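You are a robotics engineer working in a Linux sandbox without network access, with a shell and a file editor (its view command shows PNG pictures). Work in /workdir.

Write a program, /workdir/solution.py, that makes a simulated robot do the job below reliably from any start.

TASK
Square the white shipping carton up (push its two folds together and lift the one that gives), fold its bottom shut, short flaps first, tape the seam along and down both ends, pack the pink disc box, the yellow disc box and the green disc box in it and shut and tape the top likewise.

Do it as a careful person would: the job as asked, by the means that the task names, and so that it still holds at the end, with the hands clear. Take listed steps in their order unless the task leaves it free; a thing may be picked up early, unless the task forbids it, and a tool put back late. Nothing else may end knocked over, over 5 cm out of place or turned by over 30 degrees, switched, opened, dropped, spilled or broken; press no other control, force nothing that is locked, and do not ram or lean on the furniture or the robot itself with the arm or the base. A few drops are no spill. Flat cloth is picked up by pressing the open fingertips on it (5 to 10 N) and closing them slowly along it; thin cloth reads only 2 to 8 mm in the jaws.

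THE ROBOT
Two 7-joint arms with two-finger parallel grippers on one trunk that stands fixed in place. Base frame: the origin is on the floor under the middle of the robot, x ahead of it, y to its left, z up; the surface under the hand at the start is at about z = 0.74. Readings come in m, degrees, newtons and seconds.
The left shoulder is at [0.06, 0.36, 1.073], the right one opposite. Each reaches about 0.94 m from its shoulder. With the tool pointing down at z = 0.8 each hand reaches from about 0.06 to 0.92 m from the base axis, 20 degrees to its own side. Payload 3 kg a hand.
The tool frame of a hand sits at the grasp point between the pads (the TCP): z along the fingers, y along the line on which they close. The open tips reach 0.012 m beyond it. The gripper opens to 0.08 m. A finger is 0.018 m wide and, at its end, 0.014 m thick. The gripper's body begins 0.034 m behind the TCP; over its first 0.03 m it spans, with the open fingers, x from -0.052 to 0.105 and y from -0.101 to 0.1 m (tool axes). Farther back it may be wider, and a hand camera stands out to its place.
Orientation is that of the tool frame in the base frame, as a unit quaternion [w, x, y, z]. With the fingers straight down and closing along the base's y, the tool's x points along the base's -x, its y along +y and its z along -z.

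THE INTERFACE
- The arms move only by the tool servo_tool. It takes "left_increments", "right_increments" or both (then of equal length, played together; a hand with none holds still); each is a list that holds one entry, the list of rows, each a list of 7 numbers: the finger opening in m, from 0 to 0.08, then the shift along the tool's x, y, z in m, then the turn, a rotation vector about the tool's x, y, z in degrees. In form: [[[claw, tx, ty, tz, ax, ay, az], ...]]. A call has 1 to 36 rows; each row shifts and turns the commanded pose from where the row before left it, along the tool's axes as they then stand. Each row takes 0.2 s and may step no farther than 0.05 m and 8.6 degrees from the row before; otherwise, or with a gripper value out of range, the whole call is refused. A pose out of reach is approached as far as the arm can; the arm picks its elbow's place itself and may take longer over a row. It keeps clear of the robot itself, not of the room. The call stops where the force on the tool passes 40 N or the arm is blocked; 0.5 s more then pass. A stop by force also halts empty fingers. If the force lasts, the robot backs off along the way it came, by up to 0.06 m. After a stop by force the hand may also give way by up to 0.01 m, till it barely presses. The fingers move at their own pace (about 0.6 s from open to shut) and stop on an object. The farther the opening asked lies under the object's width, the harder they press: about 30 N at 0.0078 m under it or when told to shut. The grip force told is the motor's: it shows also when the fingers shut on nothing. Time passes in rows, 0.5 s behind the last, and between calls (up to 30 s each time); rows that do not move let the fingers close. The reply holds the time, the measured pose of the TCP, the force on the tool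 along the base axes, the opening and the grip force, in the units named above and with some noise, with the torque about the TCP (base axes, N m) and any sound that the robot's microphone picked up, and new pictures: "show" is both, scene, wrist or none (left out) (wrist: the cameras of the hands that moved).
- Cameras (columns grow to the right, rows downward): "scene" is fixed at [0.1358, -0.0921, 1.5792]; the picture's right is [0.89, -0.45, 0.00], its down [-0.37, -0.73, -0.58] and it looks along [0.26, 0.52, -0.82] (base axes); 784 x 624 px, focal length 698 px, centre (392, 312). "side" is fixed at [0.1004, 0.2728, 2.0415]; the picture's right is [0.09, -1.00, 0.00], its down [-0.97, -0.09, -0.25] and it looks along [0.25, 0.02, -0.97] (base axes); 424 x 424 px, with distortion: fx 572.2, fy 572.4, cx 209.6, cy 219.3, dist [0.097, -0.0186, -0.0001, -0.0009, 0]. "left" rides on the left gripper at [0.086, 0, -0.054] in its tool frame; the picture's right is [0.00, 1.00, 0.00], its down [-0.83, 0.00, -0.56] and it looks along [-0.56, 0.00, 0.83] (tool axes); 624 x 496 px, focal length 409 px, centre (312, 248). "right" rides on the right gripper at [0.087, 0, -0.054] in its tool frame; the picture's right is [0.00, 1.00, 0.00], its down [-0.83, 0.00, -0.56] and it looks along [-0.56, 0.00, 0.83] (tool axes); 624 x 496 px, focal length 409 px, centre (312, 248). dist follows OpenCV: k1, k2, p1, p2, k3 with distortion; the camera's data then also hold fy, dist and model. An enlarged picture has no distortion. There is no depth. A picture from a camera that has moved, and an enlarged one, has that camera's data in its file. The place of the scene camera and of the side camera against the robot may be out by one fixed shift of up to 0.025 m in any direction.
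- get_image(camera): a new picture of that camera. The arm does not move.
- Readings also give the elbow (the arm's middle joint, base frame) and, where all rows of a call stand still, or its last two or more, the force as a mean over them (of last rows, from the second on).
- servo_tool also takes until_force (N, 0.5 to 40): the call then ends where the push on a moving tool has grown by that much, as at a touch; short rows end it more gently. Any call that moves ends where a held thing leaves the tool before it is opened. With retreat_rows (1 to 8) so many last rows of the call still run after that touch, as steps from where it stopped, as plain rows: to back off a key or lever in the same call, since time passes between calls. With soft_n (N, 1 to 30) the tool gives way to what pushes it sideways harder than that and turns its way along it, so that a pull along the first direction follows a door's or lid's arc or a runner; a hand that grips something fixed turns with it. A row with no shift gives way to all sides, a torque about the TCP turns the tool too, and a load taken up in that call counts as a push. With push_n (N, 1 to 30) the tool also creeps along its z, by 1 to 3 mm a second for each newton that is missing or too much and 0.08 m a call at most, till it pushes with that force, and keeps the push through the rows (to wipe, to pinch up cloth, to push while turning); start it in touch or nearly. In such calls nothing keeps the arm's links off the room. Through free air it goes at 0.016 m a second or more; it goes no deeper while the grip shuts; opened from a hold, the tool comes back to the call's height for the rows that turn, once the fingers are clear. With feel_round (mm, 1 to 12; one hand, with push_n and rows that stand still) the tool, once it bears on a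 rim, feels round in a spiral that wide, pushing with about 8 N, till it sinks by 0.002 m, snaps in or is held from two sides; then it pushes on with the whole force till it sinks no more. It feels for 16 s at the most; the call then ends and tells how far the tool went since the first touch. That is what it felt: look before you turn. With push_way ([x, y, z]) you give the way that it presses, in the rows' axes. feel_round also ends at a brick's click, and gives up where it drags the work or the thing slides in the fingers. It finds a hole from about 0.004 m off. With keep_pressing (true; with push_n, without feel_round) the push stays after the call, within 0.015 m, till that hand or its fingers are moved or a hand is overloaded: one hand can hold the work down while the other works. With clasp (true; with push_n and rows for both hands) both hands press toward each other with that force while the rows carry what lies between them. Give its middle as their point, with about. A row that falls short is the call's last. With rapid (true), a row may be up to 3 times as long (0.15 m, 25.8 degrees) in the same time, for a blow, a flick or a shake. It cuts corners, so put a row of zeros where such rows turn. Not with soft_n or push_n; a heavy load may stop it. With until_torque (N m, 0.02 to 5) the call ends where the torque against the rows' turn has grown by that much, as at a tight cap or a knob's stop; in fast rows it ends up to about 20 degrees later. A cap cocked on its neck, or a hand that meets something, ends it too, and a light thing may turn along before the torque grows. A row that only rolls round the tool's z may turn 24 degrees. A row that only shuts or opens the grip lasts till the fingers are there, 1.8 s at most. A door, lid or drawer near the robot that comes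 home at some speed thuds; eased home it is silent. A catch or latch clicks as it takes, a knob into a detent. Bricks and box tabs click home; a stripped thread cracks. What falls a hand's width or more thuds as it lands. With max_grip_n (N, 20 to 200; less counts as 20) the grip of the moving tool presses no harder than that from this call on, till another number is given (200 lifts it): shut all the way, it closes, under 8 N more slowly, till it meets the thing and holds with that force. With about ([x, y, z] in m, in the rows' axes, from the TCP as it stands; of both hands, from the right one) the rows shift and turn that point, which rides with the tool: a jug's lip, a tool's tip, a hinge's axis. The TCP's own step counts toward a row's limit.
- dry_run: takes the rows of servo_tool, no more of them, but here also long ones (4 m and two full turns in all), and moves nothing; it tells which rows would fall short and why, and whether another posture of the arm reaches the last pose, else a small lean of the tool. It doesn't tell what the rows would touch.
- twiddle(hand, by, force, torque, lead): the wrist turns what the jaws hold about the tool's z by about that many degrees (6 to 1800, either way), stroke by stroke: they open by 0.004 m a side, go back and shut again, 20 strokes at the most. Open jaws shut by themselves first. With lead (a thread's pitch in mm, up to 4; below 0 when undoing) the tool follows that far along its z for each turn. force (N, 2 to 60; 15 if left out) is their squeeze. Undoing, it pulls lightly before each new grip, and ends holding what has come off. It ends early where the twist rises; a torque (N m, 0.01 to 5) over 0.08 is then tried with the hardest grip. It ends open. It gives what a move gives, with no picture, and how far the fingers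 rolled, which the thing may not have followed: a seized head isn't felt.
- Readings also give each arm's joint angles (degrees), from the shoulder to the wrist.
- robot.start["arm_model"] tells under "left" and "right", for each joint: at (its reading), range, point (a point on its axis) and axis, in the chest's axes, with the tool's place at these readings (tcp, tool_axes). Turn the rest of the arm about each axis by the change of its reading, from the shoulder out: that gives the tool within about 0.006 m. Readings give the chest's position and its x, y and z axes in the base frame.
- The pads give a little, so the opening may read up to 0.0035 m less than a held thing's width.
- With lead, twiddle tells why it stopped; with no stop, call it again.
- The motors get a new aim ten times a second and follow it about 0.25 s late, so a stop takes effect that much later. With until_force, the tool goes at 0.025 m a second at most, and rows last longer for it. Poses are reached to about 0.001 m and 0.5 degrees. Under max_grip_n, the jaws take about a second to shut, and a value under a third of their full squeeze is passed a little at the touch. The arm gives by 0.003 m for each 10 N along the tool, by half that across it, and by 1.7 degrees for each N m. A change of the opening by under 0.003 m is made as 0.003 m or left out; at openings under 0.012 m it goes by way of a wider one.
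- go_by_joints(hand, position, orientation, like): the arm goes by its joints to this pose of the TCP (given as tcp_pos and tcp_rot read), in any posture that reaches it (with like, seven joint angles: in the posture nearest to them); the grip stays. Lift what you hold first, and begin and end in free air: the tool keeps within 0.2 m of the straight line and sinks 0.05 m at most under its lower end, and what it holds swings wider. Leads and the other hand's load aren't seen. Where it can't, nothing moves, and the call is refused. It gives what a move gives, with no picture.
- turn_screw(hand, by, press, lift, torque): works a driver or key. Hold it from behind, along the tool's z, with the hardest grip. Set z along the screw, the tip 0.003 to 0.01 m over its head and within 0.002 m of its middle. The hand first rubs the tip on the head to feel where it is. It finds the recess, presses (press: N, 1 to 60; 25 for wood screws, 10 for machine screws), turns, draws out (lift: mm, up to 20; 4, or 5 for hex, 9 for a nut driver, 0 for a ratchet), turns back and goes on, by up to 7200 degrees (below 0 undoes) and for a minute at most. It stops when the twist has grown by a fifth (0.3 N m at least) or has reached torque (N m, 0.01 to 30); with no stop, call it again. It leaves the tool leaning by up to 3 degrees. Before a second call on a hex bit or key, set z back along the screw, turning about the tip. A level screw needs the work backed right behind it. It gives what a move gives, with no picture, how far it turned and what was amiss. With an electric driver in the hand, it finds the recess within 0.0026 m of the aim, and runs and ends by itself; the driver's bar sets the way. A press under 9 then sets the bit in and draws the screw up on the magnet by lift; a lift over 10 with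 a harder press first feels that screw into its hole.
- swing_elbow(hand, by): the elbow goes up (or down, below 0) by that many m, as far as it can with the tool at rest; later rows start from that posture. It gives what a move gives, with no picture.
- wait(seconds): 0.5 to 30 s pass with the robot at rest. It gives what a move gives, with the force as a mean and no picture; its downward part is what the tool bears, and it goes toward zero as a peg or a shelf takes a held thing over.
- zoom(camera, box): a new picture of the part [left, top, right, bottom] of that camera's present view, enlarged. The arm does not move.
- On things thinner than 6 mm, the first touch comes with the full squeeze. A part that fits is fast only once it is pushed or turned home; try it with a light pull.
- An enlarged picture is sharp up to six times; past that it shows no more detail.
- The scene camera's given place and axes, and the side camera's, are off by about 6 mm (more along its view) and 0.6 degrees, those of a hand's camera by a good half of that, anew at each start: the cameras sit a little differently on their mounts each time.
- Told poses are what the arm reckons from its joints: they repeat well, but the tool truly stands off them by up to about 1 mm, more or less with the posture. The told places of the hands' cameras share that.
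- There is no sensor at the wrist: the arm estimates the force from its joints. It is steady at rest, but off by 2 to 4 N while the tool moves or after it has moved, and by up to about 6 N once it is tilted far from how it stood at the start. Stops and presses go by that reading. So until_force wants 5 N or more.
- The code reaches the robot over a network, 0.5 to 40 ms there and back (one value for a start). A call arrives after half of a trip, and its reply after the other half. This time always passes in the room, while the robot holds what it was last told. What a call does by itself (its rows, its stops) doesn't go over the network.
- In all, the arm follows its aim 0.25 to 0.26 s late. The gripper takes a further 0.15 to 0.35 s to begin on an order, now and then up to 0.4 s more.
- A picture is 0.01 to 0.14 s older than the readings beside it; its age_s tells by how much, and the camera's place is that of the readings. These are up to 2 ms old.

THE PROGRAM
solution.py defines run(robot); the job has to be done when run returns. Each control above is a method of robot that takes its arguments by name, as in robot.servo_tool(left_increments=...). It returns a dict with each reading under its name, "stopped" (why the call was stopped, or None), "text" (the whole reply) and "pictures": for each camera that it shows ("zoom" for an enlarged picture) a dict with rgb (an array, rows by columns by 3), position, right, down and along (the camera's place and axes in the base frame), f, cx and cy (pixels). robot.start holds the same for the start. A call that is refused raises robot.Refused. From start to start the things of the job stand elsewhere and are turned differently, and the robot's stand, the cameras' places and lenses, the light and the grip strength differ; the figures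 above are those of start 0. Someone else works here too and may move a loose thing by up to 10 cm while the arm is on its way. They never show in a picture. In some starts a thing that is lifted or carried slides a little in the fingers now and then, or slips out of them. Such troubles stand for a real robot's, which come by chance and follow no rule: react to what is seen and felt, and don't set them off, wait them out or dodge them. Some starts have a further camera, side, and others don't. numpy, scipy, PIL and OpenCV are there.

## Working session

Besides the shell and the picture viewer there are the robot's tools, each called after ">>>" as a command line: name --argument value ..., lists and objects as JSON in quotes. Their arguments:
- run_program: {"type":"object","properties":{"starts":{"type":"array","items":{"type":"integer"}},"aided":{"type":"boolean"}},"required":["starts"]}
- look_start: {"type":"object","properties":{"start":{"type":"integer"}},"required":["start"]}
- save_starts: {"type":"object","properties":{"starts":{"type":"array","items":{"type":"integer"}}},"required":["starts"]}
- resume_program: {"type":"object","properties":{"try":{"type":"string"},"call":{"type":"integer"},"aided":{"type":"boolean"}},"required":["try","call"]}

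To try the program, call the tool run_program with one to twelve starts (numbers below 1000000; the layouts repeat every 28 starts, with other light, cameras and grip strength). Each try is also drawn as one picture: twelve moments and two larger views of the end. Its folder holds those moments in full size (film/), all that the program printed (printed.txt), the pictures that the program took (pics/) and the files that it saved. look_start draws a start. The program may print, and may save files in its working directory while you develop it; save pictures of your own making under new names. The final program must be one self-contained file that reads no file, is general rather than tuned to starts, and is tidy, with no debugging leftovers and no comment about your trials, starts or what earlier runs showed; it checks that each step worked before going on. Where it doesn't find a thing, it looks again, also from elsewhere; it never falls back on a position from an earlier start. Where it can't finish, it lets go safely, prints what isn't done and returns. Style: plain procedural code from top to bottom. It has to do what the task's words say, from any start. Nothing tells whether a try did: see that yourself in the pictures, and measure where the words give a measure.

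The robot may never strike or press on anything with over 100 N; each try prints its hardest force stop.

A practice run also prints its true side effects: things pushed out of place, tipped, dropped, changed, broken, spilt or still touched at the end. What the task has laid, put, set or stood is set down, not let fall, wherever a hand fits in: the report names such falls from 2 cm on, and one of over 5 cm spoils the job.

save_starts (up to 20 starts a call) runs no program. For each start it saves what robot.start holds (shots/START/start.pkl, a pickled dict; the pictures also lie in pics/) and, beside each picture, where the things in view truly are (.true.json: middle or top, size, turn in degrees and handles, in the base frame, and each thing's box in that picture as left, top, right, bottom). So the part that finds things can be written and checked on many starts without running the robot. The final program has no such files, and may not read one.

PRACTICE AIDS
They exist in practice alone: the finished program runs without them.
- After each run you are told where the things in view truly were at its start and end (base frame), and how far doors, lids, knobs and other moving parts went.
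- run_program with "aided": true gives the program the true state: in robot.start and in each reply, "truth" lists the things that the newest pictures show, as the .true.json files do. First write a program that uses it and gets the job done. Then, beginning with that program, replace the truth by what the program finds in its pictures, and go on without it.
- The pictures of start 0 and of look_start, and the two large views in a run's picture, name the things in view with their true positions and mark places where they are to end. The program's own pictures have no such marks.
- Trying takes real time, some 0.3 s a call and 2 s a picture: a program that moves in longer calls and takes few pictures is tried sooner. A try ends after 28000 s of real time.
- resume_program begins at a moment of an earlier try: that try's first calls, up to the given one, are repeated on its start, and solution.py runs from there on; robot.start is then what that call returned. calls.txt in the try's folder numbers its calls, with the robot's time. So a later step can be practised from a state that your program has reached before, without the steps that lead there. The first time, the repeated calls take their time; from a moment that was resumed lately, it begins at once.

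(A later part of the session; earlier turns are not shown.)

View /workdir/runs/115_start99/film.png

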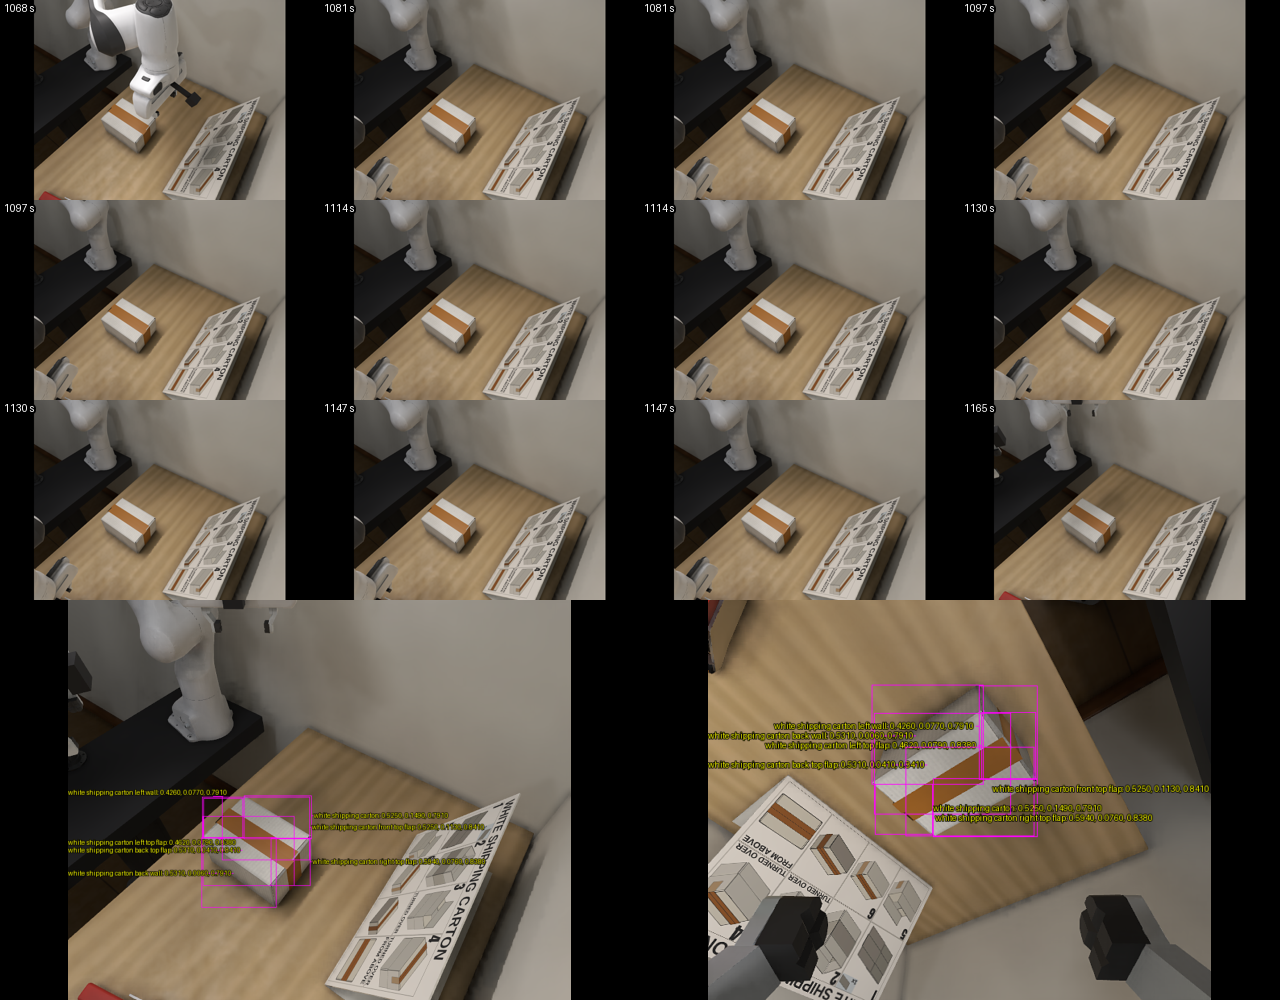

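```bash
cd /workdir && cat src/job.py
```

```text
# ---------------------------------------------------------------- taking hold and letting go

def grip(hand, least, most, what, squeeze=200):
    if not least < set_jaws(hand, 0.0, squeeze) < most:
        raise Snag('the %s does not sit in the hand' % what)


def withdraw(hand, opening, by=0.05):
    set_jaws(hand, opening)
    S['held'].pop(hand, None)
    work(**{hand: backed(S[hand], by)}, step=0.01)


def put_back(hand):
    """Sets what the hand holds down where it was taken."""
    home = S['held'][hand]
    if np.linalg.norm((S[hand][0] - home[0])[:2]) > 0.01:
        reach(hand, [home])
    if not servo(**{hand: raised(home, 0.03)}, step=0.012):
        servo(**{hand: raised(home, -0.004)}, step=0.003, until_force=6)
    pause(1)
    note('down', hand)  # dev
    if 'gun place' in S and jaws(hand) > 0.015:
        S['at']['tape gun'] = S.pop('gun place')
    withdraw(hand, float(np.clip(jaws(hand) + 0.02, 0.05, 0.08)))


def let_go():
    """Sets down what the hands hold, and takes them up. A hand that holds the carton down is the last to leave."""
    pause(1)
    for hand in HANDS:
        sync(hand)
        if jaws(hand) < 0.015:
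            S['held'].pop(hand, None)
    for hand in list(S['held']):
        servo(**{hand: above(hand, S[hand])}, step=0.01)
    for hand in HANDS:
        if hand not in S['held'] and S[hand][2] == 0:
            if jaws(hand) > 0.0012:
                servo(**{hand: shifted(hand, -0.04 * Z)}, step=0.004, until_force=6)
            servo(**{hand: S[hand][:2] + (min(jaws(hand) + 0.015, 0.08),)}, hold=3)
        servo(**{hand: shifted(hand, 0.015 * (Z - S[hand][1][:, 2]))}, step=0.005)
    for hand in HANDS:
        servo(**{hand: above(hand, S[hand])}, step=0.015)
    for hand in list(S['held']):
        put_back(hand)


# ---------------------------------------------------------------- making room

def carried_along(pose, start, end):
    """Where a hand's pose goes if it rides on a thing that goes from start to end."""
    turn = rot(Z, end[2] - start[2])
    return placed(0 * Z, end) + turn @ (pose[0] - placed(0 * Z, start)), turn @ pose[1], pose[2]


def lower_onto(name, hand, grasp, peek=None):
    """Makes the grasp true by where the hand sees the thing from nearby, and feels its way to it:
    along the fingers, or straight down if it has looked from another pose."""
    move(**{hand: peek or backed(grasp, PEEK)}, step=0.025)
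    seen = seen_again(name, hand)
    if seen is None:
        raise Snag('the %s is not where it was' % name)
    grasp, S['at'][name] = carried_along(grasp, S['at'][name], seen), seen
    for aside in (0, 0.0025, -0.0025, 0.005, -0.005):
        tried = moved(grasp, aside * grasp[1][:, 1])
        hover = raised(tried, 0.045) if peek else backed(tried, 0.033)
        move(**{hand: hover}, step=0.015)
        servo(**{hand: tried}, step=0.005, until_force=7)
        if np.linalg.norm(S[hand][0] - tried[0]) < 0.007:
            return
        print('     !! felt', I(measured(hand)[0] * 1e3))  # dev
        work(**{hand: hover}, step=0.008)
    raise Snag('the fingers do not get round the %s' % name)


def drag(hand, path):
    """Open fingertips press on a thing and take it along the path."""
    move(**{hand: raised(path[0], 0.012)}, step=0.02)
    free = force(hand)[2]
    for depth in np.arange(0.003, 0.014, 0.002):
        work(**{hand: raised(path[0], -depth)}, step=0.005, hold=2)
        if force(hand)[2] - free > 8:
            break
    work(**{hand: [raised(pose, -depth) for pose in path]}, step=0.007, turn=3, hold=2)
    work(**{hand: shifted(hand, 0.03 * Z)}, step=0.01)


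def slide_box(name, kept_clear):
    """Slides a box to a place where it is in nobody's way and easy to grasp. Tells whether there was such a way."""
    def go(_):
        options = sliding_paths(name, kept_clear)
        return options[reach(hand, *(path for _, path in options))]

    hand = S['lead']
    find_again(name, True)
    if not sliding_paths(name, kept_clear):
        return False
    goal, (peek, hold, there) = approach(name, go, hand)
    print('   shift', name, I(S['at'][name] * (1e3, 1e3, 1)), I(goal * (1e3, 1e3, 1)), 'askew %d' % wrap(azimuth(hold[1][:, 0]) - S['at'][name][2], 180))  # dev
    if name in COLOURS:
        lower_onto(name, hand, hold)
        grip(hand, 0.027, 0.078, name + ' box')
        there = there[:2] + (0.0,)
        work(**{hand: [raised(S[hand], 0.003), raised(there, 0.003), there]}, step=0.006, turn=4)
        withdraw(hand, hold[2])
    else:
        move(**{hand: peek}, step=0.025)
        drag(hand, [hold, there])
    S['at'][name] = goal
    find_again(name, True)
    return True


def shift_box(name, kept_clear):
    """Slides a box; if need be, after the boxes beside it that leave the hand no room. Tells whether it could."""
    if slide_box(name, kept_clear):
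        return True
    others = other_things(name)
    for _, hold in itertools.islice(sliding_holds(name, [other for other in others if other not in BOXES]), 3):
        beside = [other for other in others if other in BOXES and room(way_down(hold), [other]) < 0.014]
        if beside and all(slide_box(other, np.vstack([kept_clear, way_down(hold)])) for other in beside):
            return slide_box(name, kept_clear)
    return False


def drag_flat_carton(goal, gain):
    """Open fingertips press on the carton's middle and take it along. They turn farther than it is to turn, as it lags."""
    def go(flat):
        route = drag_route(flat, goal)
        print('   route', *[I(at * (1e3, 1e3, 1)) for at in route])  # dev
        return reach_either([(hand, [tip_at(placed(0.012 * Z, at), frame(-Z, heading(flat[2] + turn + gain * (at[2] - flat[2]))), 0.08)
                                     for at in route]) for hand in HANDS[::-1] for turn in (90, 270)])

    drag(*approach('flat carton', go, *HANDS))
    see_carton('flat carton', goal)


def clear_places():
    """Chooses where to work and where to square the carton up, and slides boxes out of the way; round one that cannot be slid
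    it chooses anew. Gives the flat carton's place, and the points that must stay free."""
    movable = list(COLOURS)
    for _ in range(4):
        S['work'] = choose_work_place(movable)
        print('   work', I(S['work'] * (1e3, 1e3, 1)), S['dbg'])  # dev
        goal = choose_flat_place(carton(), S['work'], movable)
        print('   flat', I(goal * (1e3, 1e3, 1)), S['dbg'])  # dev
        needed = np.vstack([work_sweep(S['work']), flat_sweep(goal), dragging_sweep(carton(), goal)])
        movable = [colour for colour in movable if room(needed, [colour]) > 0.014 or shift_box(colour, needed)]
        if room(needed, COLOURS) > 0.005:
            return goal, needed
    raise Snag('the boxes leave no room for the work')


def lay_out():
    """Makes room, fetches far boxes while the way to them is free, and brings the flat carton to its place."""
    goal, needed = clear_places()
    for colour in COLOURS:
        if beyond_reach(S['at'][colour]) > 0.07:
            shift_box(colour, needed)
    gain = 1.1
    for _ in range(6):
        if same_place(carton(), goal, 0.012, 5):
            return
        asked = wrap(goal[2] - carton()[2])
        drag_flat_carton(goal, gain)
        if abs(asked) > 8:
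            gain = np.clip(gain / max(1 - wrap(goal[2] - carton()[2]) / asked, 0.1), 1, 2)
    raise Snag('the flat carton does not come to its place')


# ---------------------------------------------------------------- squaring the carton up and turning it over

def square_up():
    """Pushes the folds together and lifts them, well past square, as the card springs back. Leaves it on a short wall."""
    def go(flat):
        wide = [raised(pose, 0.012) for pose in fold_poses(flat, 2, 0, -0.024, 0)]
        reach_both([[first] + path[::5] for first, path in zip(wide, fold_paths(flat, OPENING))])
        return flat, wide

    flat, wide = approach('flat carton', go, *HANDS)
    opening, aside = fold_paths(flat, OPENING), heading(flat[2] + 90)
    move(*wide, step=0.02)
    work(*(raised(path[0], 0.004) for path in opening), step=0.004)
    work(opening[0][0], opening[1][0], step=0.001)
    work(*opening, hold=2)
    pause(30)
    pause(15)
    work(*fold_paths(flat, EASING))
    work(shifted('left', 0.03 * (Z + aside)), shifted('right', 0.03 * Z - 0.02 * aside), step=0.006)


def is_squared():
    return see_carton('lying sleeve', lying_pose(carton()))


def stand_up(shut):
    """Pinches a long flap of the lying carton, and stands the carton at the work place with that end on top."""
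    hand, (before, pinch, *swing, off) = approach(S['form'], lambda lying: reach_either(standing_paths(lying, S['work'], shut)), *HANDS)
    print('   stand', hand, round(90 - np.degrees(np.arccos(-pinch[1][2, 2]))))  # dev
    move(**{hand: before})
    work(**{hand: pinch}, step=0.01)
    grip(hand, 0.0012, 0.006, 'flap')
    work(**{hand: swing}, step=0.008, turn=4, hold=2)
    set_jaws(hand, 0.04)
    work(**{hand: off}, step=0.01)


def stands(shut):
    return see_carton(standing_form(shut), opened(S['work'], 0 if shut else 5))


def standing_form(shut):
    return 'standing carton' if shut else 'standing sleeve'


def tip_over():
    """Takes the carton between both hands and lays it on its far end, with its mouth toward the robot."""
    pose, place, slopes = carton(), lying_place(S['work']), (50, 65)
    steep = slopes[reach_both(*(tipping_outline(pose, place, steep) for steep in slopes), dislike=1.5)]
    print('   steep', steep)  # dev
    work(*clasping_paths(pose, steep), step=0.01, until_force=10)
    work(*clasp_poses(pose, pose, 0, 0, -0.008, steep), step=0.008, hold=3)
    free = force('left') - force('right')
    for press in np.arange(0.002, 0.013, 0.0015):
        work(*clasp_poses(pose, pose, 0, 0, press, steep), step=0.004, hold=3)
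        if (force('left') - force('right') - free) @ heading(pose[2] + 90) > 22:
            break
    else:
        raise Snag('the carton is not between the hands')
    work(*tipping_paths(pose, place, press, steep), step=0.006, turn=3, hold=2)
    work(*clasp_poses(pose, place, 90, 0, -0.025, steep), step=0.006)


def lies():
    return see_carton('lying carton', opened(lying_place(S['work'])))


# ---------------------------------------------------------------- folding the flaps

SHORT_FLAPS, LONG_FLAPS = [4, 5], [6, 7]


def fold_short_flaps(packed):
    """Folds both at once, so that the carton stays where it is, and holds them past level till the creases have set."""
    def go(pose):
        far, near = (short_flap_path(pose, packed, end, 100 if packed else 105) for end in (1, -1))
        options = [led(far, near), led(near, far)]
        return options[reach_both(*([path[::5] for path in paths] for paths in options))]

    left, right = approach(S['form'], go, *HANDS)
    move(left[0], right[0], step=0.02)
    work(left, right)
    note('shorts', 'left', 'right')  # dev
    pause(20)
    work(left[:8:-1], right[:8:-1])


def short_flaps_folded(packed):
    see_carton(S['form'], np.r_[carton()[:4], 62, 62, carton()[LONG_FLAPS]], *SHORT_FLAPS)
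    return carton()[SHORT_FLAPS].min() > 35


def fold_long_flaps(packed):
    """The lead hand keeps the short flaps down till the first long flap lies on them, and then folds the second."""
    def go(pose):
        keeping, second, first = long_flap_paths(pose, packed)
        reach_both(led(keeping[:1] + keeping + [second[0], second[-1]], first[:1] + first[-1:] * 5))
        return keeping, second, first, heading(pose[2] + 90)

    keeping, second, first, aside = approach(S['form'], go, *HANDS)
    move(*led(raised(keeping[0], 0.056), first[0]), step=0.02)
    work(*led(keeping[0], None), step=0.006, hold=2)
    work(*led(None, first), step=0.004)
    note('A', 'left', 'right')  # dev
    work(*led(keeping[1:] + second[:1], None), step=0.02)
    work(*led(second, None), step=0.004)
    work(*led(raised(second[-1], -0.0035), raised(first[-1], -0.0035)), hold=2)
    note('longs', 'left', 'right')  # dev
    pause(20)
    work(*led(second[:-7:-1], first[:-7:-1]), step=0.01)
    work(shifted('left', 0.02 * (Z + aside)), shifted('right', 0.02 * (Z - aside)), step=0.01)


def long_flaps_folded(packed):
    see_carton(S['form'], opened(carton(), 0, 80, 50), *LONG_FLAPS)
    return carton()[LONG_FLAPS].min() > 30


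def spread_long_flaps():
    """Bends both long flaps outward, so that the hand can go down to the rim between them."""
    def go(pose):
        paths = spreading_paths(pose)
        reach_both([path[::5] for path in paths])
        return paths

    paths = approach(S['form'], go, *HANDS)
    move(*(raised(path[0], 0.03) for path in paths), step=0.02)
    work(*paths, step=0.006, hold=10)
    work(*([path[4], path[3], raised(path[3], 0.06)] for path in paths), step=0.01)


def long_flaps_spread():
    see_carton(S['form'], opened(carton(), 0, 0, -58), *LONG_FLAPS)
    return carton()[LONG_FLAPS].max() < -40


# ---------------------------------------------------------------- taping

def roll(top, ahead, *keys):
    """Takes the roller through these places (way, height, lean). Gives what was heard."""
    before = len(S['heard'])
    work(right=[rolling(top, ahead, *key) for key in keys], step=0.004, turn=3, hold=3)
    S['log'] += ' %s:%s%s' % (I(np.array(keys[-1][:2]) * 1e3).replace('-', ''), I([force('right') @ ahead] if abs(keys[-1][0]) > 0.1 else [force('right')[2]]), ('g%d' % (jaws('right') * 1e4 % 100) if jaws('right') > 0.022 else '') + ''.join(w[0].upper() for w in S['heard'][before:]))  # dev
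    if not 0.018 < jaws('right') < 0.03:
        raise Snag('the tape gun does not sit in the hand')
    return S['heard'][before:]


def tape_is_cut():
    return [sound for sound in S['heard'] if sound in ('rip', 'snap')][-1:] == ['snap']


def press_on(top, ahead, key, inward, free):
    """Takes the roller to a place, and inward from there till tape is heard to come off or it presses hard. Gives that place."""
    key, inward = np.array(key), np.array(inward)
    for _ in range(16):
        if 'rip' in roll(top, ahead, key) or (force('right') - free[0]) @ (inward[0] * ahead - inward[1] * Z) > 8 \
                or jaws('right') > free[1] + 0.001:
            return key
        key[:2] += 0.0015 * inward
    raise Snag('the roller does not meet the carton')


def tape_wall(top, ahead, way, heights, lean):
    roll(top, ahead, (way, heights[0], lean))
    free, inward = (force('right'), jaws('right')), -np.sign(way)
    for height in heights:
        way = press_on(top, ahead, (way, height, lean), (inward, 0), free)[0]
    return way


def run_tape(top, ahead, holding):
    """Up the far end, along the seam and down the near end, where tipping the gun back cuts the tape."""
    S['log'] = '   '  # dev
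    move(right=[rolling(top, ahead, -0.13, 0.03, 5), rolling(top, ahead, -0.126, DOWN, 5)], step=0.01)
    way = tape_wall(top, ahead, -0.119, WALL_HEIGHTS[::-1], 5)
    roll(top, ahead, (way - 0.004, 0.005, 5), (way, 0.016, 5), (-0.094, 0.016, 3))
    free = force('right'), jaws('right')
    height = press_on(top, ahead, (-0.094, 0.0135, 3), (0, -1), free)[1] - 0.001
    for way in (-0.078, -0.055, -0.03, 0, 0.03, 0.06, 0.094):
        roll(top, ahead, (way, height, np.interp(way, (-0.094, 0, 0.094), (3, -18, 34))))
        height += np.clip(0.0002 * (force('right')[2] - free[0][2] - 8), -0.001, 0.002)
        if way == 0:
            work(left=holding[1:5], step=0.02)
            work(left=holding[5], step=0.004, hold=2)
    roll(top, ahead, (0.103, height + 0.002, 42), (0.114, 0.01, 56), (0.121, 0.002, 70))
    way = tape_wall(top, ahead, 0.119, WALL_HEIGHTS, 76)
    for lean in range(44, 11, -4):
        if tape_is_cut() or 'snap' in roll(top, ahead, (way + 0.001, DOWN, lean)):
            break
    print(S.pop('log'))  # dev
    work(right=[rolling(top, ahead, 0.135, DOWN + 0.008, lean), rolling(top, ahead, 0.145, 0.06, lean)], step=0.012)


def take_gun(grasp):
    """Takes the gun by the handle with a finger against the roll, which keeps it from turning in the hand."""
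    lower_onto('tape gun', 'right', grasp, gun_peek('tape gun', S['at']['tape gun'], grasp))
    work(right=shifted('right', 0.011 * heading(S['at']['tape gun'][2])), step=0.002, hold=1)
    grip('right', 0.019, 0.025, 'tape gun')
    S['held']['right'] = carried_along(S['right'], S['at']['tape gun'], S.setdefault('gun place', S['at']['tape gun']))
    work(right=raised(S['right'], 0.02), step=0.005)
    gun_check()  # dev
    work(right=raised(S['right'], 0.06), step=0.012)


def tape_seam(packed):
    def go(pose):
        top, ahead, left = site(pose, rim_height(packed) + 0.0015)
        grasp, holding = gun_grasp(S['at']['tape gun']), holding_path(pose, packed)
        beside = [rolling(top - 0.03 * left, ahead, 0.02, 0.05, 5), rolling(top - 0.14 * left, ahead, -0.05, 0.035, 10)]
        reach_both((holding[:1] * 5 + holding + holding[-1:] * 7,
                    [grasp, raised(grasp, 0.08), beside[1]] + taping_path(pose, packed) + beside + [raised(grasp, 0.08)]))
        return top, ahead, grasp, holding, beside

    return_gun()
    find_again('tape gun')
    top, ahead, grasp, holding, beside = approach(S['form'], go, 'left')
    move(left=raised(holding[0], 0.06))
    work(left=holding[0], step=0.005, hold=2)
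    take_gun(grasp)
    move(right=beside[1], step=0.02, turn=4)
    run_tape(top, ahead, holding)
    work(left=raised(holding[-1], 0.06), step=0.01)
    work(right=beside + [raised(S['held']['right'], 0.08)], step=0.02, turn=4)
    put_back('right')


def drag_gun(name):
    def go(gun):
        goal = handier_place(name)
        print('   shift gun', I(gun * (1e3, 1e3, 1)), I(goal * (1e3, 1e3, 1)))  # dev
        paths = dragging_paths(name, goal)
        return paths[reach('right', *paths)]

    drag('right', approach(name, go, 'right'))


def topple_gun(name):
    def go(_):
        paths = toppling_paths(name)
        return paths[reach('right', *paths)]

    grasp, *way = approach(name, go, 'right')
    print('   shift: topple', name, I(S['at'][name] * (1e3, 1e3, 1)))  # dev
    lower_onto(name, 'right', grasp, raised(grasp, 0.1))
    grip('right', 0.042, 0.06, 'tape gun')
    work(right=way[:2], step=0.015, turn=6)
    work(right=way[2:], step=0.008, turn=4, hold=2)
    withdraw('right', 0.08)
    S['at'][name] = S['gun place']


def turn_gun_over(name, path):
    (grasp, *up), (touching, *down) = path[:-7], path[-7:]
    lower_onto(name, 'right', grasp, gun_peek(name, S['at'][name], grasp))
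    grip('right', 0.016, 0.025, 'tape gun', squeeze=20)
    work(right=up, step=0.008, turn=4, hold=3)
    servo(right=raised(touching, -0.04), step=0.004, until_force=5)
    work(right=down, step=0.008, turn=4, hold=2)
    withdraw('right', 0.046)
    S['at'][name] = S['gun place']


def return_gun():
    """Takes the gun back to its place if it has slipped from the hand."""
    def go(gun):
        paths = returning_paths(name, gun)
        return paths[reach('right', *paths)]

    for _ in range(8):
        if 'gun place' not in S:
            return
        name = find_upright_or_fallen('tape gun')
        if name == 'tape gun' and same_place(S['at'][name], S['gun place'], 0.02, 12):
            del S['gun place']
        elif name in ON_EDGE:
            topple_gun(name)
        elif not returning_paths(name, S['at'][name]):
            drag_gun(name)
        elif name == 'tape gun':
            take_gun(approach(name, go, 'right')[0])
            put_back('right')
        else:
            turn_gun_over(name, approach(name, go, 'right'))
    raise Snag('the tape gun does not come back to its place')


def shows_tape(views, points):
    tones = [lookup(view['tone'], project(view, points)) for view in views]
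    print('     tape', [round(float(np.mean(tone[:, :2].sum(1) > 0.5)), 2) for tone in tones])  # dev
    return any(np.mean(tone[:, :2].sum(1) > 0.5) > 0.75 for tone in tones)


def is_taped(packed):
    """There is tape along the seam, as low as the flaps lie when they are flat, and down each end that a hand can look at."""
    see_carton(S['form'], opened(carton(), 0, 90, 90))
    views, top = S['views'], rim_height(packed) + 0.001
    pose = refine(views, SHAPES[S['form']], opened(carton(), 0, 90, 90), (6, 4, 3))
    if not shows_tape(views, placed(lattice(np.linspace(-0.095, 0.095, 20), (-0.008, 0.008), [top]), pose)):
        return False
    S['at'][S['form']] = pose
    for end in (-1, 1):
        points = placed(lattice([end * (LENGTH + 0.001)], (-0.008, 0, 0.008), top - np.linspace(0.008, 0.028, 5)), pose)
        if end > 0 or not shows_tape(views, points):
            closer = look_at(points.mean(0), -end * heading(pose[2]), 62, 0.36)
            if closer and not shows_tape(closer, points):
                return False
    return True


# ---------------------------------------------------------------- packing

def right_box(name):
    """Stands a fallen box up again."""
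    def go(_):
        options = righting_paths(name)
        return options[reach(hand, *([backed(path[0], PEEK)] + path for _, path in options))]

    hand = S['lead']
    goal, (grasp, *swing) = approach(name, go, hand)
    print('   shift: right', name, I(S['at'][name] * (1e3, 1e3, 1)), I(goal * (1e3, 1e3, 1)))  # dev
    lower_onto(name, hand, grasp)
    grip(hand, 0.072, 0.078, name + ' box')
    S['held'][hand] = S[hand]
    work(**{hand: swing[:-1]}, step=0.012, turn=5)
    S['held'][hand], S['at'][name] = swing[-1], goal
    put_back(hand)


def pack(colour):
    """Takes a box by its faces, a little off its middle, and stands it in the carton."""
    def go(box):
        grasps = [grasp for _, grasp in easy_grasps(colour, box)]
        whole_ways = [[grasp, above(hand, grasp), above(hand, put), put] for grasp in grasps]
        return grasps[reach(hand, *whole_ways, *([grasp] for grasp in grasps)) % len(grasps)]

    hand = S['lead']
    for _ in range(6):
        name = find_upright_or_fallen(colour)
        if name == colour and easy_grasps(name, S['at'][name]):
            break
        if name != colour and righting_paths(name):
            right_box(name)
        else:
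            shift_box(name, placed(slab(LENGTH, WIDTH, 0.04), carton()))
    else:
        raise Snag('the %s box cannot be taken' % colour)
    put = slot_pose(carton(), S['slots'][0])
    lower_onto(colour, hand, approach(colour, go, hand))
    grip(hand, 0.028, 0.035, colour + ' box')
    S['held'][hand] = S[hand]
    work(**{hand: above(hand, S[hand])}, step=0.015)
    reach(hand, [put])
    move(**{hand: raised(put, 0.17)}, step=0.02)
    if seen_again(S['form'], HANDS[hand == 'left']) is None:
        put = slot_pose(find_again(S['form']), S['slots'][0])
        move(**{hand: raised(put, 0.17)}, step=0.02, turn=6)
    servo(**{hand: put}, step=0.006, until_force=8)
    S['slots'] = S['slots'][1:] + S['slots'][:1]
    note('in', hand)  # dev
    if S[hand][0][2] > put[0][2] + 0.025:
        raise Snag('the %s box does not go in' % colour)
    withdraw(hand, 0.037, 0.11)


def shows_inside(views, colour):
    points = placed(slab(LENGTH - 0.02, WIDTH - 0.015, 0.08), carton())
    print('     inside', [round(float(np.mean(likeness(lookup(view['tone'], project(view, points)), colour) > 0.4)), 2) for view in views])  # dev
    return any(np.mean(likeness(lookup(view['tone'], project(view, points)), colour) > 0.4) > 0.03 for view in views)


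def is_packed(colour):
    see_carton(S['form'], carton())
    if not (shows_inside(S['views'], colour) or shows_inside(look_at(placed(0.05 * Z, carton()), heading(carton()[2]), 80), colour)):
        return False
    S['at'] = {name: pose for name, pose in S['at'].items() if colour not in name}
    return True


# ---------------------------------------------------------------- the job

STEPS = [('look the table over', survey, None), ('bring the flat carton within reach', lay_out, None),
         ('square the carton up', square_up, is_squared), ('stand it bottom up', stand_up, stands, False),
         ('fold the short bottom flaps', fold_short_flaps, short_flaps_folded, False),
         ('fold the long bottom flaps', fold_long_flaps, long_flaps_folded, False),
         ('tape the bottom', tape_seam, is_taped, False), ('put the tape gun back', return_gun, None),
         ('lay the carton down', tip_over, lies), ('stand it upright', stand_up, stands, True),
         ('spread the long top flaps', spread_long_flaps, long_flaps_spread),
         *[('pack the %s box' % colour, pack, is_packed, colour) for colour in COLOURS],
         ('fold the short top flaps', fold_short_flaps, short_flaps_folded, True),
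         ('fold the long top flaps', fold_long_flaps, long_flaps_folded, True),
         ('tape the top', tape_seam, is_taped, True), ('put the tape gun back', return_gun, None)]


def carry_out(words, action, check, *arguments):
    """Does a step, and again if it has not worked. Tells whether it is done."""
    if not mark(words): return False  # dev
    for _ in range(5):
        try:
            try:
                action(*arguments)
            except (Snag, S['robot'].Refused) as snag:
                print('Trouble while trying to %s: %s.' % (words, snag))
                trouble()  # dev
                let_go()
                if check is None:
                    continue
            if check is None or check(*arguments):
                return True
            print('It has not worked to %s.' % words)
        except (Snag, S['robot'].Refused) as snag:
            print('Cannot go on: %s.' % snag)
            return False
    return False


def run(robot):
    begin(robot)
    to_do = list(STEPS)
    RESUMING(robot, to_do)  # dev
    try:
        while to_do and carry_out(*to_do[0]):
            del to_do[0]
    except Exception as error:
        print('Cannot go on: %r.' % error)
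        CRASHED()  # dev
    try:
        if to_do:
            let_go()
        if 'work' in S:
            park(*HANDS)
    except (Snag, robot.Refused) as snag:
        print('The hands stay where they are: %s.' % snag)
    print('Not done: %s.' % '; '.join(words for words, *_ in to_do) if to_do else 'The carton is packed and taped.')
```

```bash
cd /workdir && cat src/find.py; ls runs/115_start99/ runs/115_start99/pics | head -70 | tr '\n' ' '
```

```text
# ---------------------------------------------------------------- finding things

def look(*cameras):
    return [prepare(camera, S['robot'].get_image(camera=camera)['pictures'][camera]) for camera in cameras or HANDS]


def look_at(target, way, slope=62, distance=0.42):
    """The views of a target, about along a way, from the hand on its side: none if that hand cannot get there."""
    hand = 'right' if (target - placed(0 * Z, S['work'])) @ heading(S['work'][2] + 90) < -0.05 else S['lead']
    paths = [[looking(target, rot(Z, turn) @ way, slope - lower, distance)] for lower in (0, 12) for turn in (0, -25, 25, -50, 50)]
    try:
        make_way(hand, paths[0])
        reach(hand, *paths)
    except Snag:
        return []
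    return look(hand)


def lookouts(guess, close=False):
    """Views from where the hands are, then from over the place where a thing should be, and from over each part of the table."""
    if not close:
        yield look()
    targets = [placed(np.array([0.25, -aside, 0]), S['at']['wall']) for aside in (0.45, 0.15, 0.75)]
    for target in targets if guess is None else [placed(0.05 * Z, guess)] + targets:
        views = look_at(target, S['inward'])
        if views:
            yield views


def find(*guesses, sights=None):
    """Each guess is a name and a pose or None. Notes the pose of the one that is seen best, and gives its name and the views."""
    for views in sights or lookouts(guesses[0][1]):
        name, pose, score, share = max(((name,) + spot(name, guess, views) for name, guess in guesses), key=lambda fit: fit[2])
        judge(name, pose, share)  # dev
        if share > 0.42 and score > 12:
            S['at'][name] = pose
            return name, views
    raise Snag('the %s is not found' % guesses[0][0])


def find_again(name, close=False):
    find((name, S['at'][name]), sights=lookouts(S['at'][name], close))
    return S['at'][name]


def find_upright_or_fallen(thing):
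    """Looks closely at a box or the gun, which may have fallen on another face. Gives the name that it then goes by."""
    names = sorted((name for name in SHAPES if thing in name), key=len)
    guess = next(S['at'][name] for name in names if name in S['at'])
    found = find(*((name, guess) for name in names), sights=lookouts(guess, True))[0]
    S['at'] = {name: pose for name, pose in S['at'].items() if name == found or name not in names}
    return found


def note_table(pose):
    S['at']['wall'] = pose
    S.update(inward=heading(pose[2]), corner=placed(0 * Z, pose))
    S['wall'] = heading(pose[2] + 90), S['corner'] @ heading(pose[2] + 90) + 0.012


def survey():
    """Finds the table and all that stands on it, and how the hands' cameras sit on their mounts."""
    first = look(*HANDS, 'scene')
    table = find_table(first)
    if table is None:
        move(*(raised(S[hand], 0.05) for hand in HANDS))
        raise Snag('the table is not seen')
    note_table(refine(first[:2], table_shape, table, (30, 22, 14, 9, 6)))
    S['work'] = np.r_[placed(np.array([0.2, -0.43, 0]), table)[:2], table[2]]
    S['lead'] = HANDS[int(S['work'][1] < -0.1)]
    park(*HANDS)
    views = look()
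    seen = [(table_shape, refine(views + first[:2], table_shape, S['at']['wall'], (22, 14, 9, 6)))]
    seen += [(SHAPES[name], pose) for name in THINGS for pose, _, share in [spot(name, None, views)] if share > 0.3]
    note_table(calibrate(views + first[:2], seen)[0])
    print('   table', I(S['at']['wall'] * (1e3, 1e3, 1)))  # dev
    for name in THINGS:
        find((name, None), sights=itertools.chain([[mounted(view, S['mounts']) for view in views]], lookouts(None, True)))
    S.update(form='flat carton', slots=SLOTS, lane=S['wall'][1] - placed(0 * Z, S['at']['tape gun']) @ S['wall'][0])


def carton():
    return S['at'][S['form']]


def see_carton(form, guess, *flaps):
    """Parks the hands, and tells whether the carton has taken this form, near the guess. Notes it, and the angles of these flaps."""
    park(*HANDS)
    before, (S['form'], views) = S['form'], find((form, guess), (S['form'], carton()))
    if S['form'] != before:
        del S['at'][before]
    if flaps:
        S['at'][S['form']] = fit_flaps(views, SHAPES[S['form']], carton(), flaps)
        print('     flaps', I(carton()[3:]))  # dev
    print('     truth', brief(S['T']))  # dev
    S['views'] = views
    return S['form'] == form


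def same_place(pose, other, shift=0.008, turn=4):
    return np.linalg.norm(pose[:2] - other[:2]) < shift and abs(wrap(pose[2] - other[2], 180)) < turn


def seen_again(name, *hands):
    """A thing's pose as these hands see it now, if it is near where it was."""
    shape, views = SHAPES[name], look(*hands)
    tries = [refine(views, shape, S['at'][name], (first, 14, 9, 6, 4, 3)) for first in (14, 30)]
    pose = max(tries, key=lambda at: agreement(views, shape, at, 3))
    share = agreement(views, shape, pose, 3)[1]
    judge(name, pose, share, 'again')  # dev
    return pose if share > 0.4 and same_place(pose, S['at'][name], 0.012, 12) else None


def approach(name, go, *hands):
    """go(pose) takes the hands over a thing. It is called anew if the thing has been moved meanwhile. Gives what go gives."""
    for _ in range(4):
        planned = S['at'][name]
        outcome, pose = go(planned), seen_again(name, *hands)
        if pose is not None and same_place(pose, planned):
            return outcome
        park(*hands)
        if same_place(find_again(name, name in BOXES), planned):
            return go(S['at'][name])
    raise Snag('the %s does not stay in its place' % name)
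runs/115_start99/: calls.txt film film.png g53.pkl g54.pkl g55.pkl g56.pkl g57.pkl g58.pkl g59.pkl g60.pkl g61.pkl g62.pkl g63.pkl g64.pkl g65.pkl g66.pkl g67.pkl log.txt pics printed.txt s02_snag.pkl s02_snag.png s03_snag.pkl s03_snag.png s04_snag.pkl s04_snag.png s05_snag.pkl s05_snag.png s06_snag.pkl s06_snag.png solution.py state17.pkl  runs/115_start99/pics: 487_left.json 487_left.png 491_right.json 491_right.png 493_right.json 493_right.png 495_right.json 495_right.png 496_scene.json 496_scene.png 504_right.json 504_right.png 506_right.json 506_right.png 508_right.json 508_right.png 509_scene.json 509_scene.png 517_right.json 517_right.png 519_right.json 519_right.png 521_right.json 521_right.png 522_scene.json 522_scene.png 530_right.json 530_right.png 532_right.json 532_right.png 534_right.json 534_right.png 535_scene.json 535_scene.png 
```

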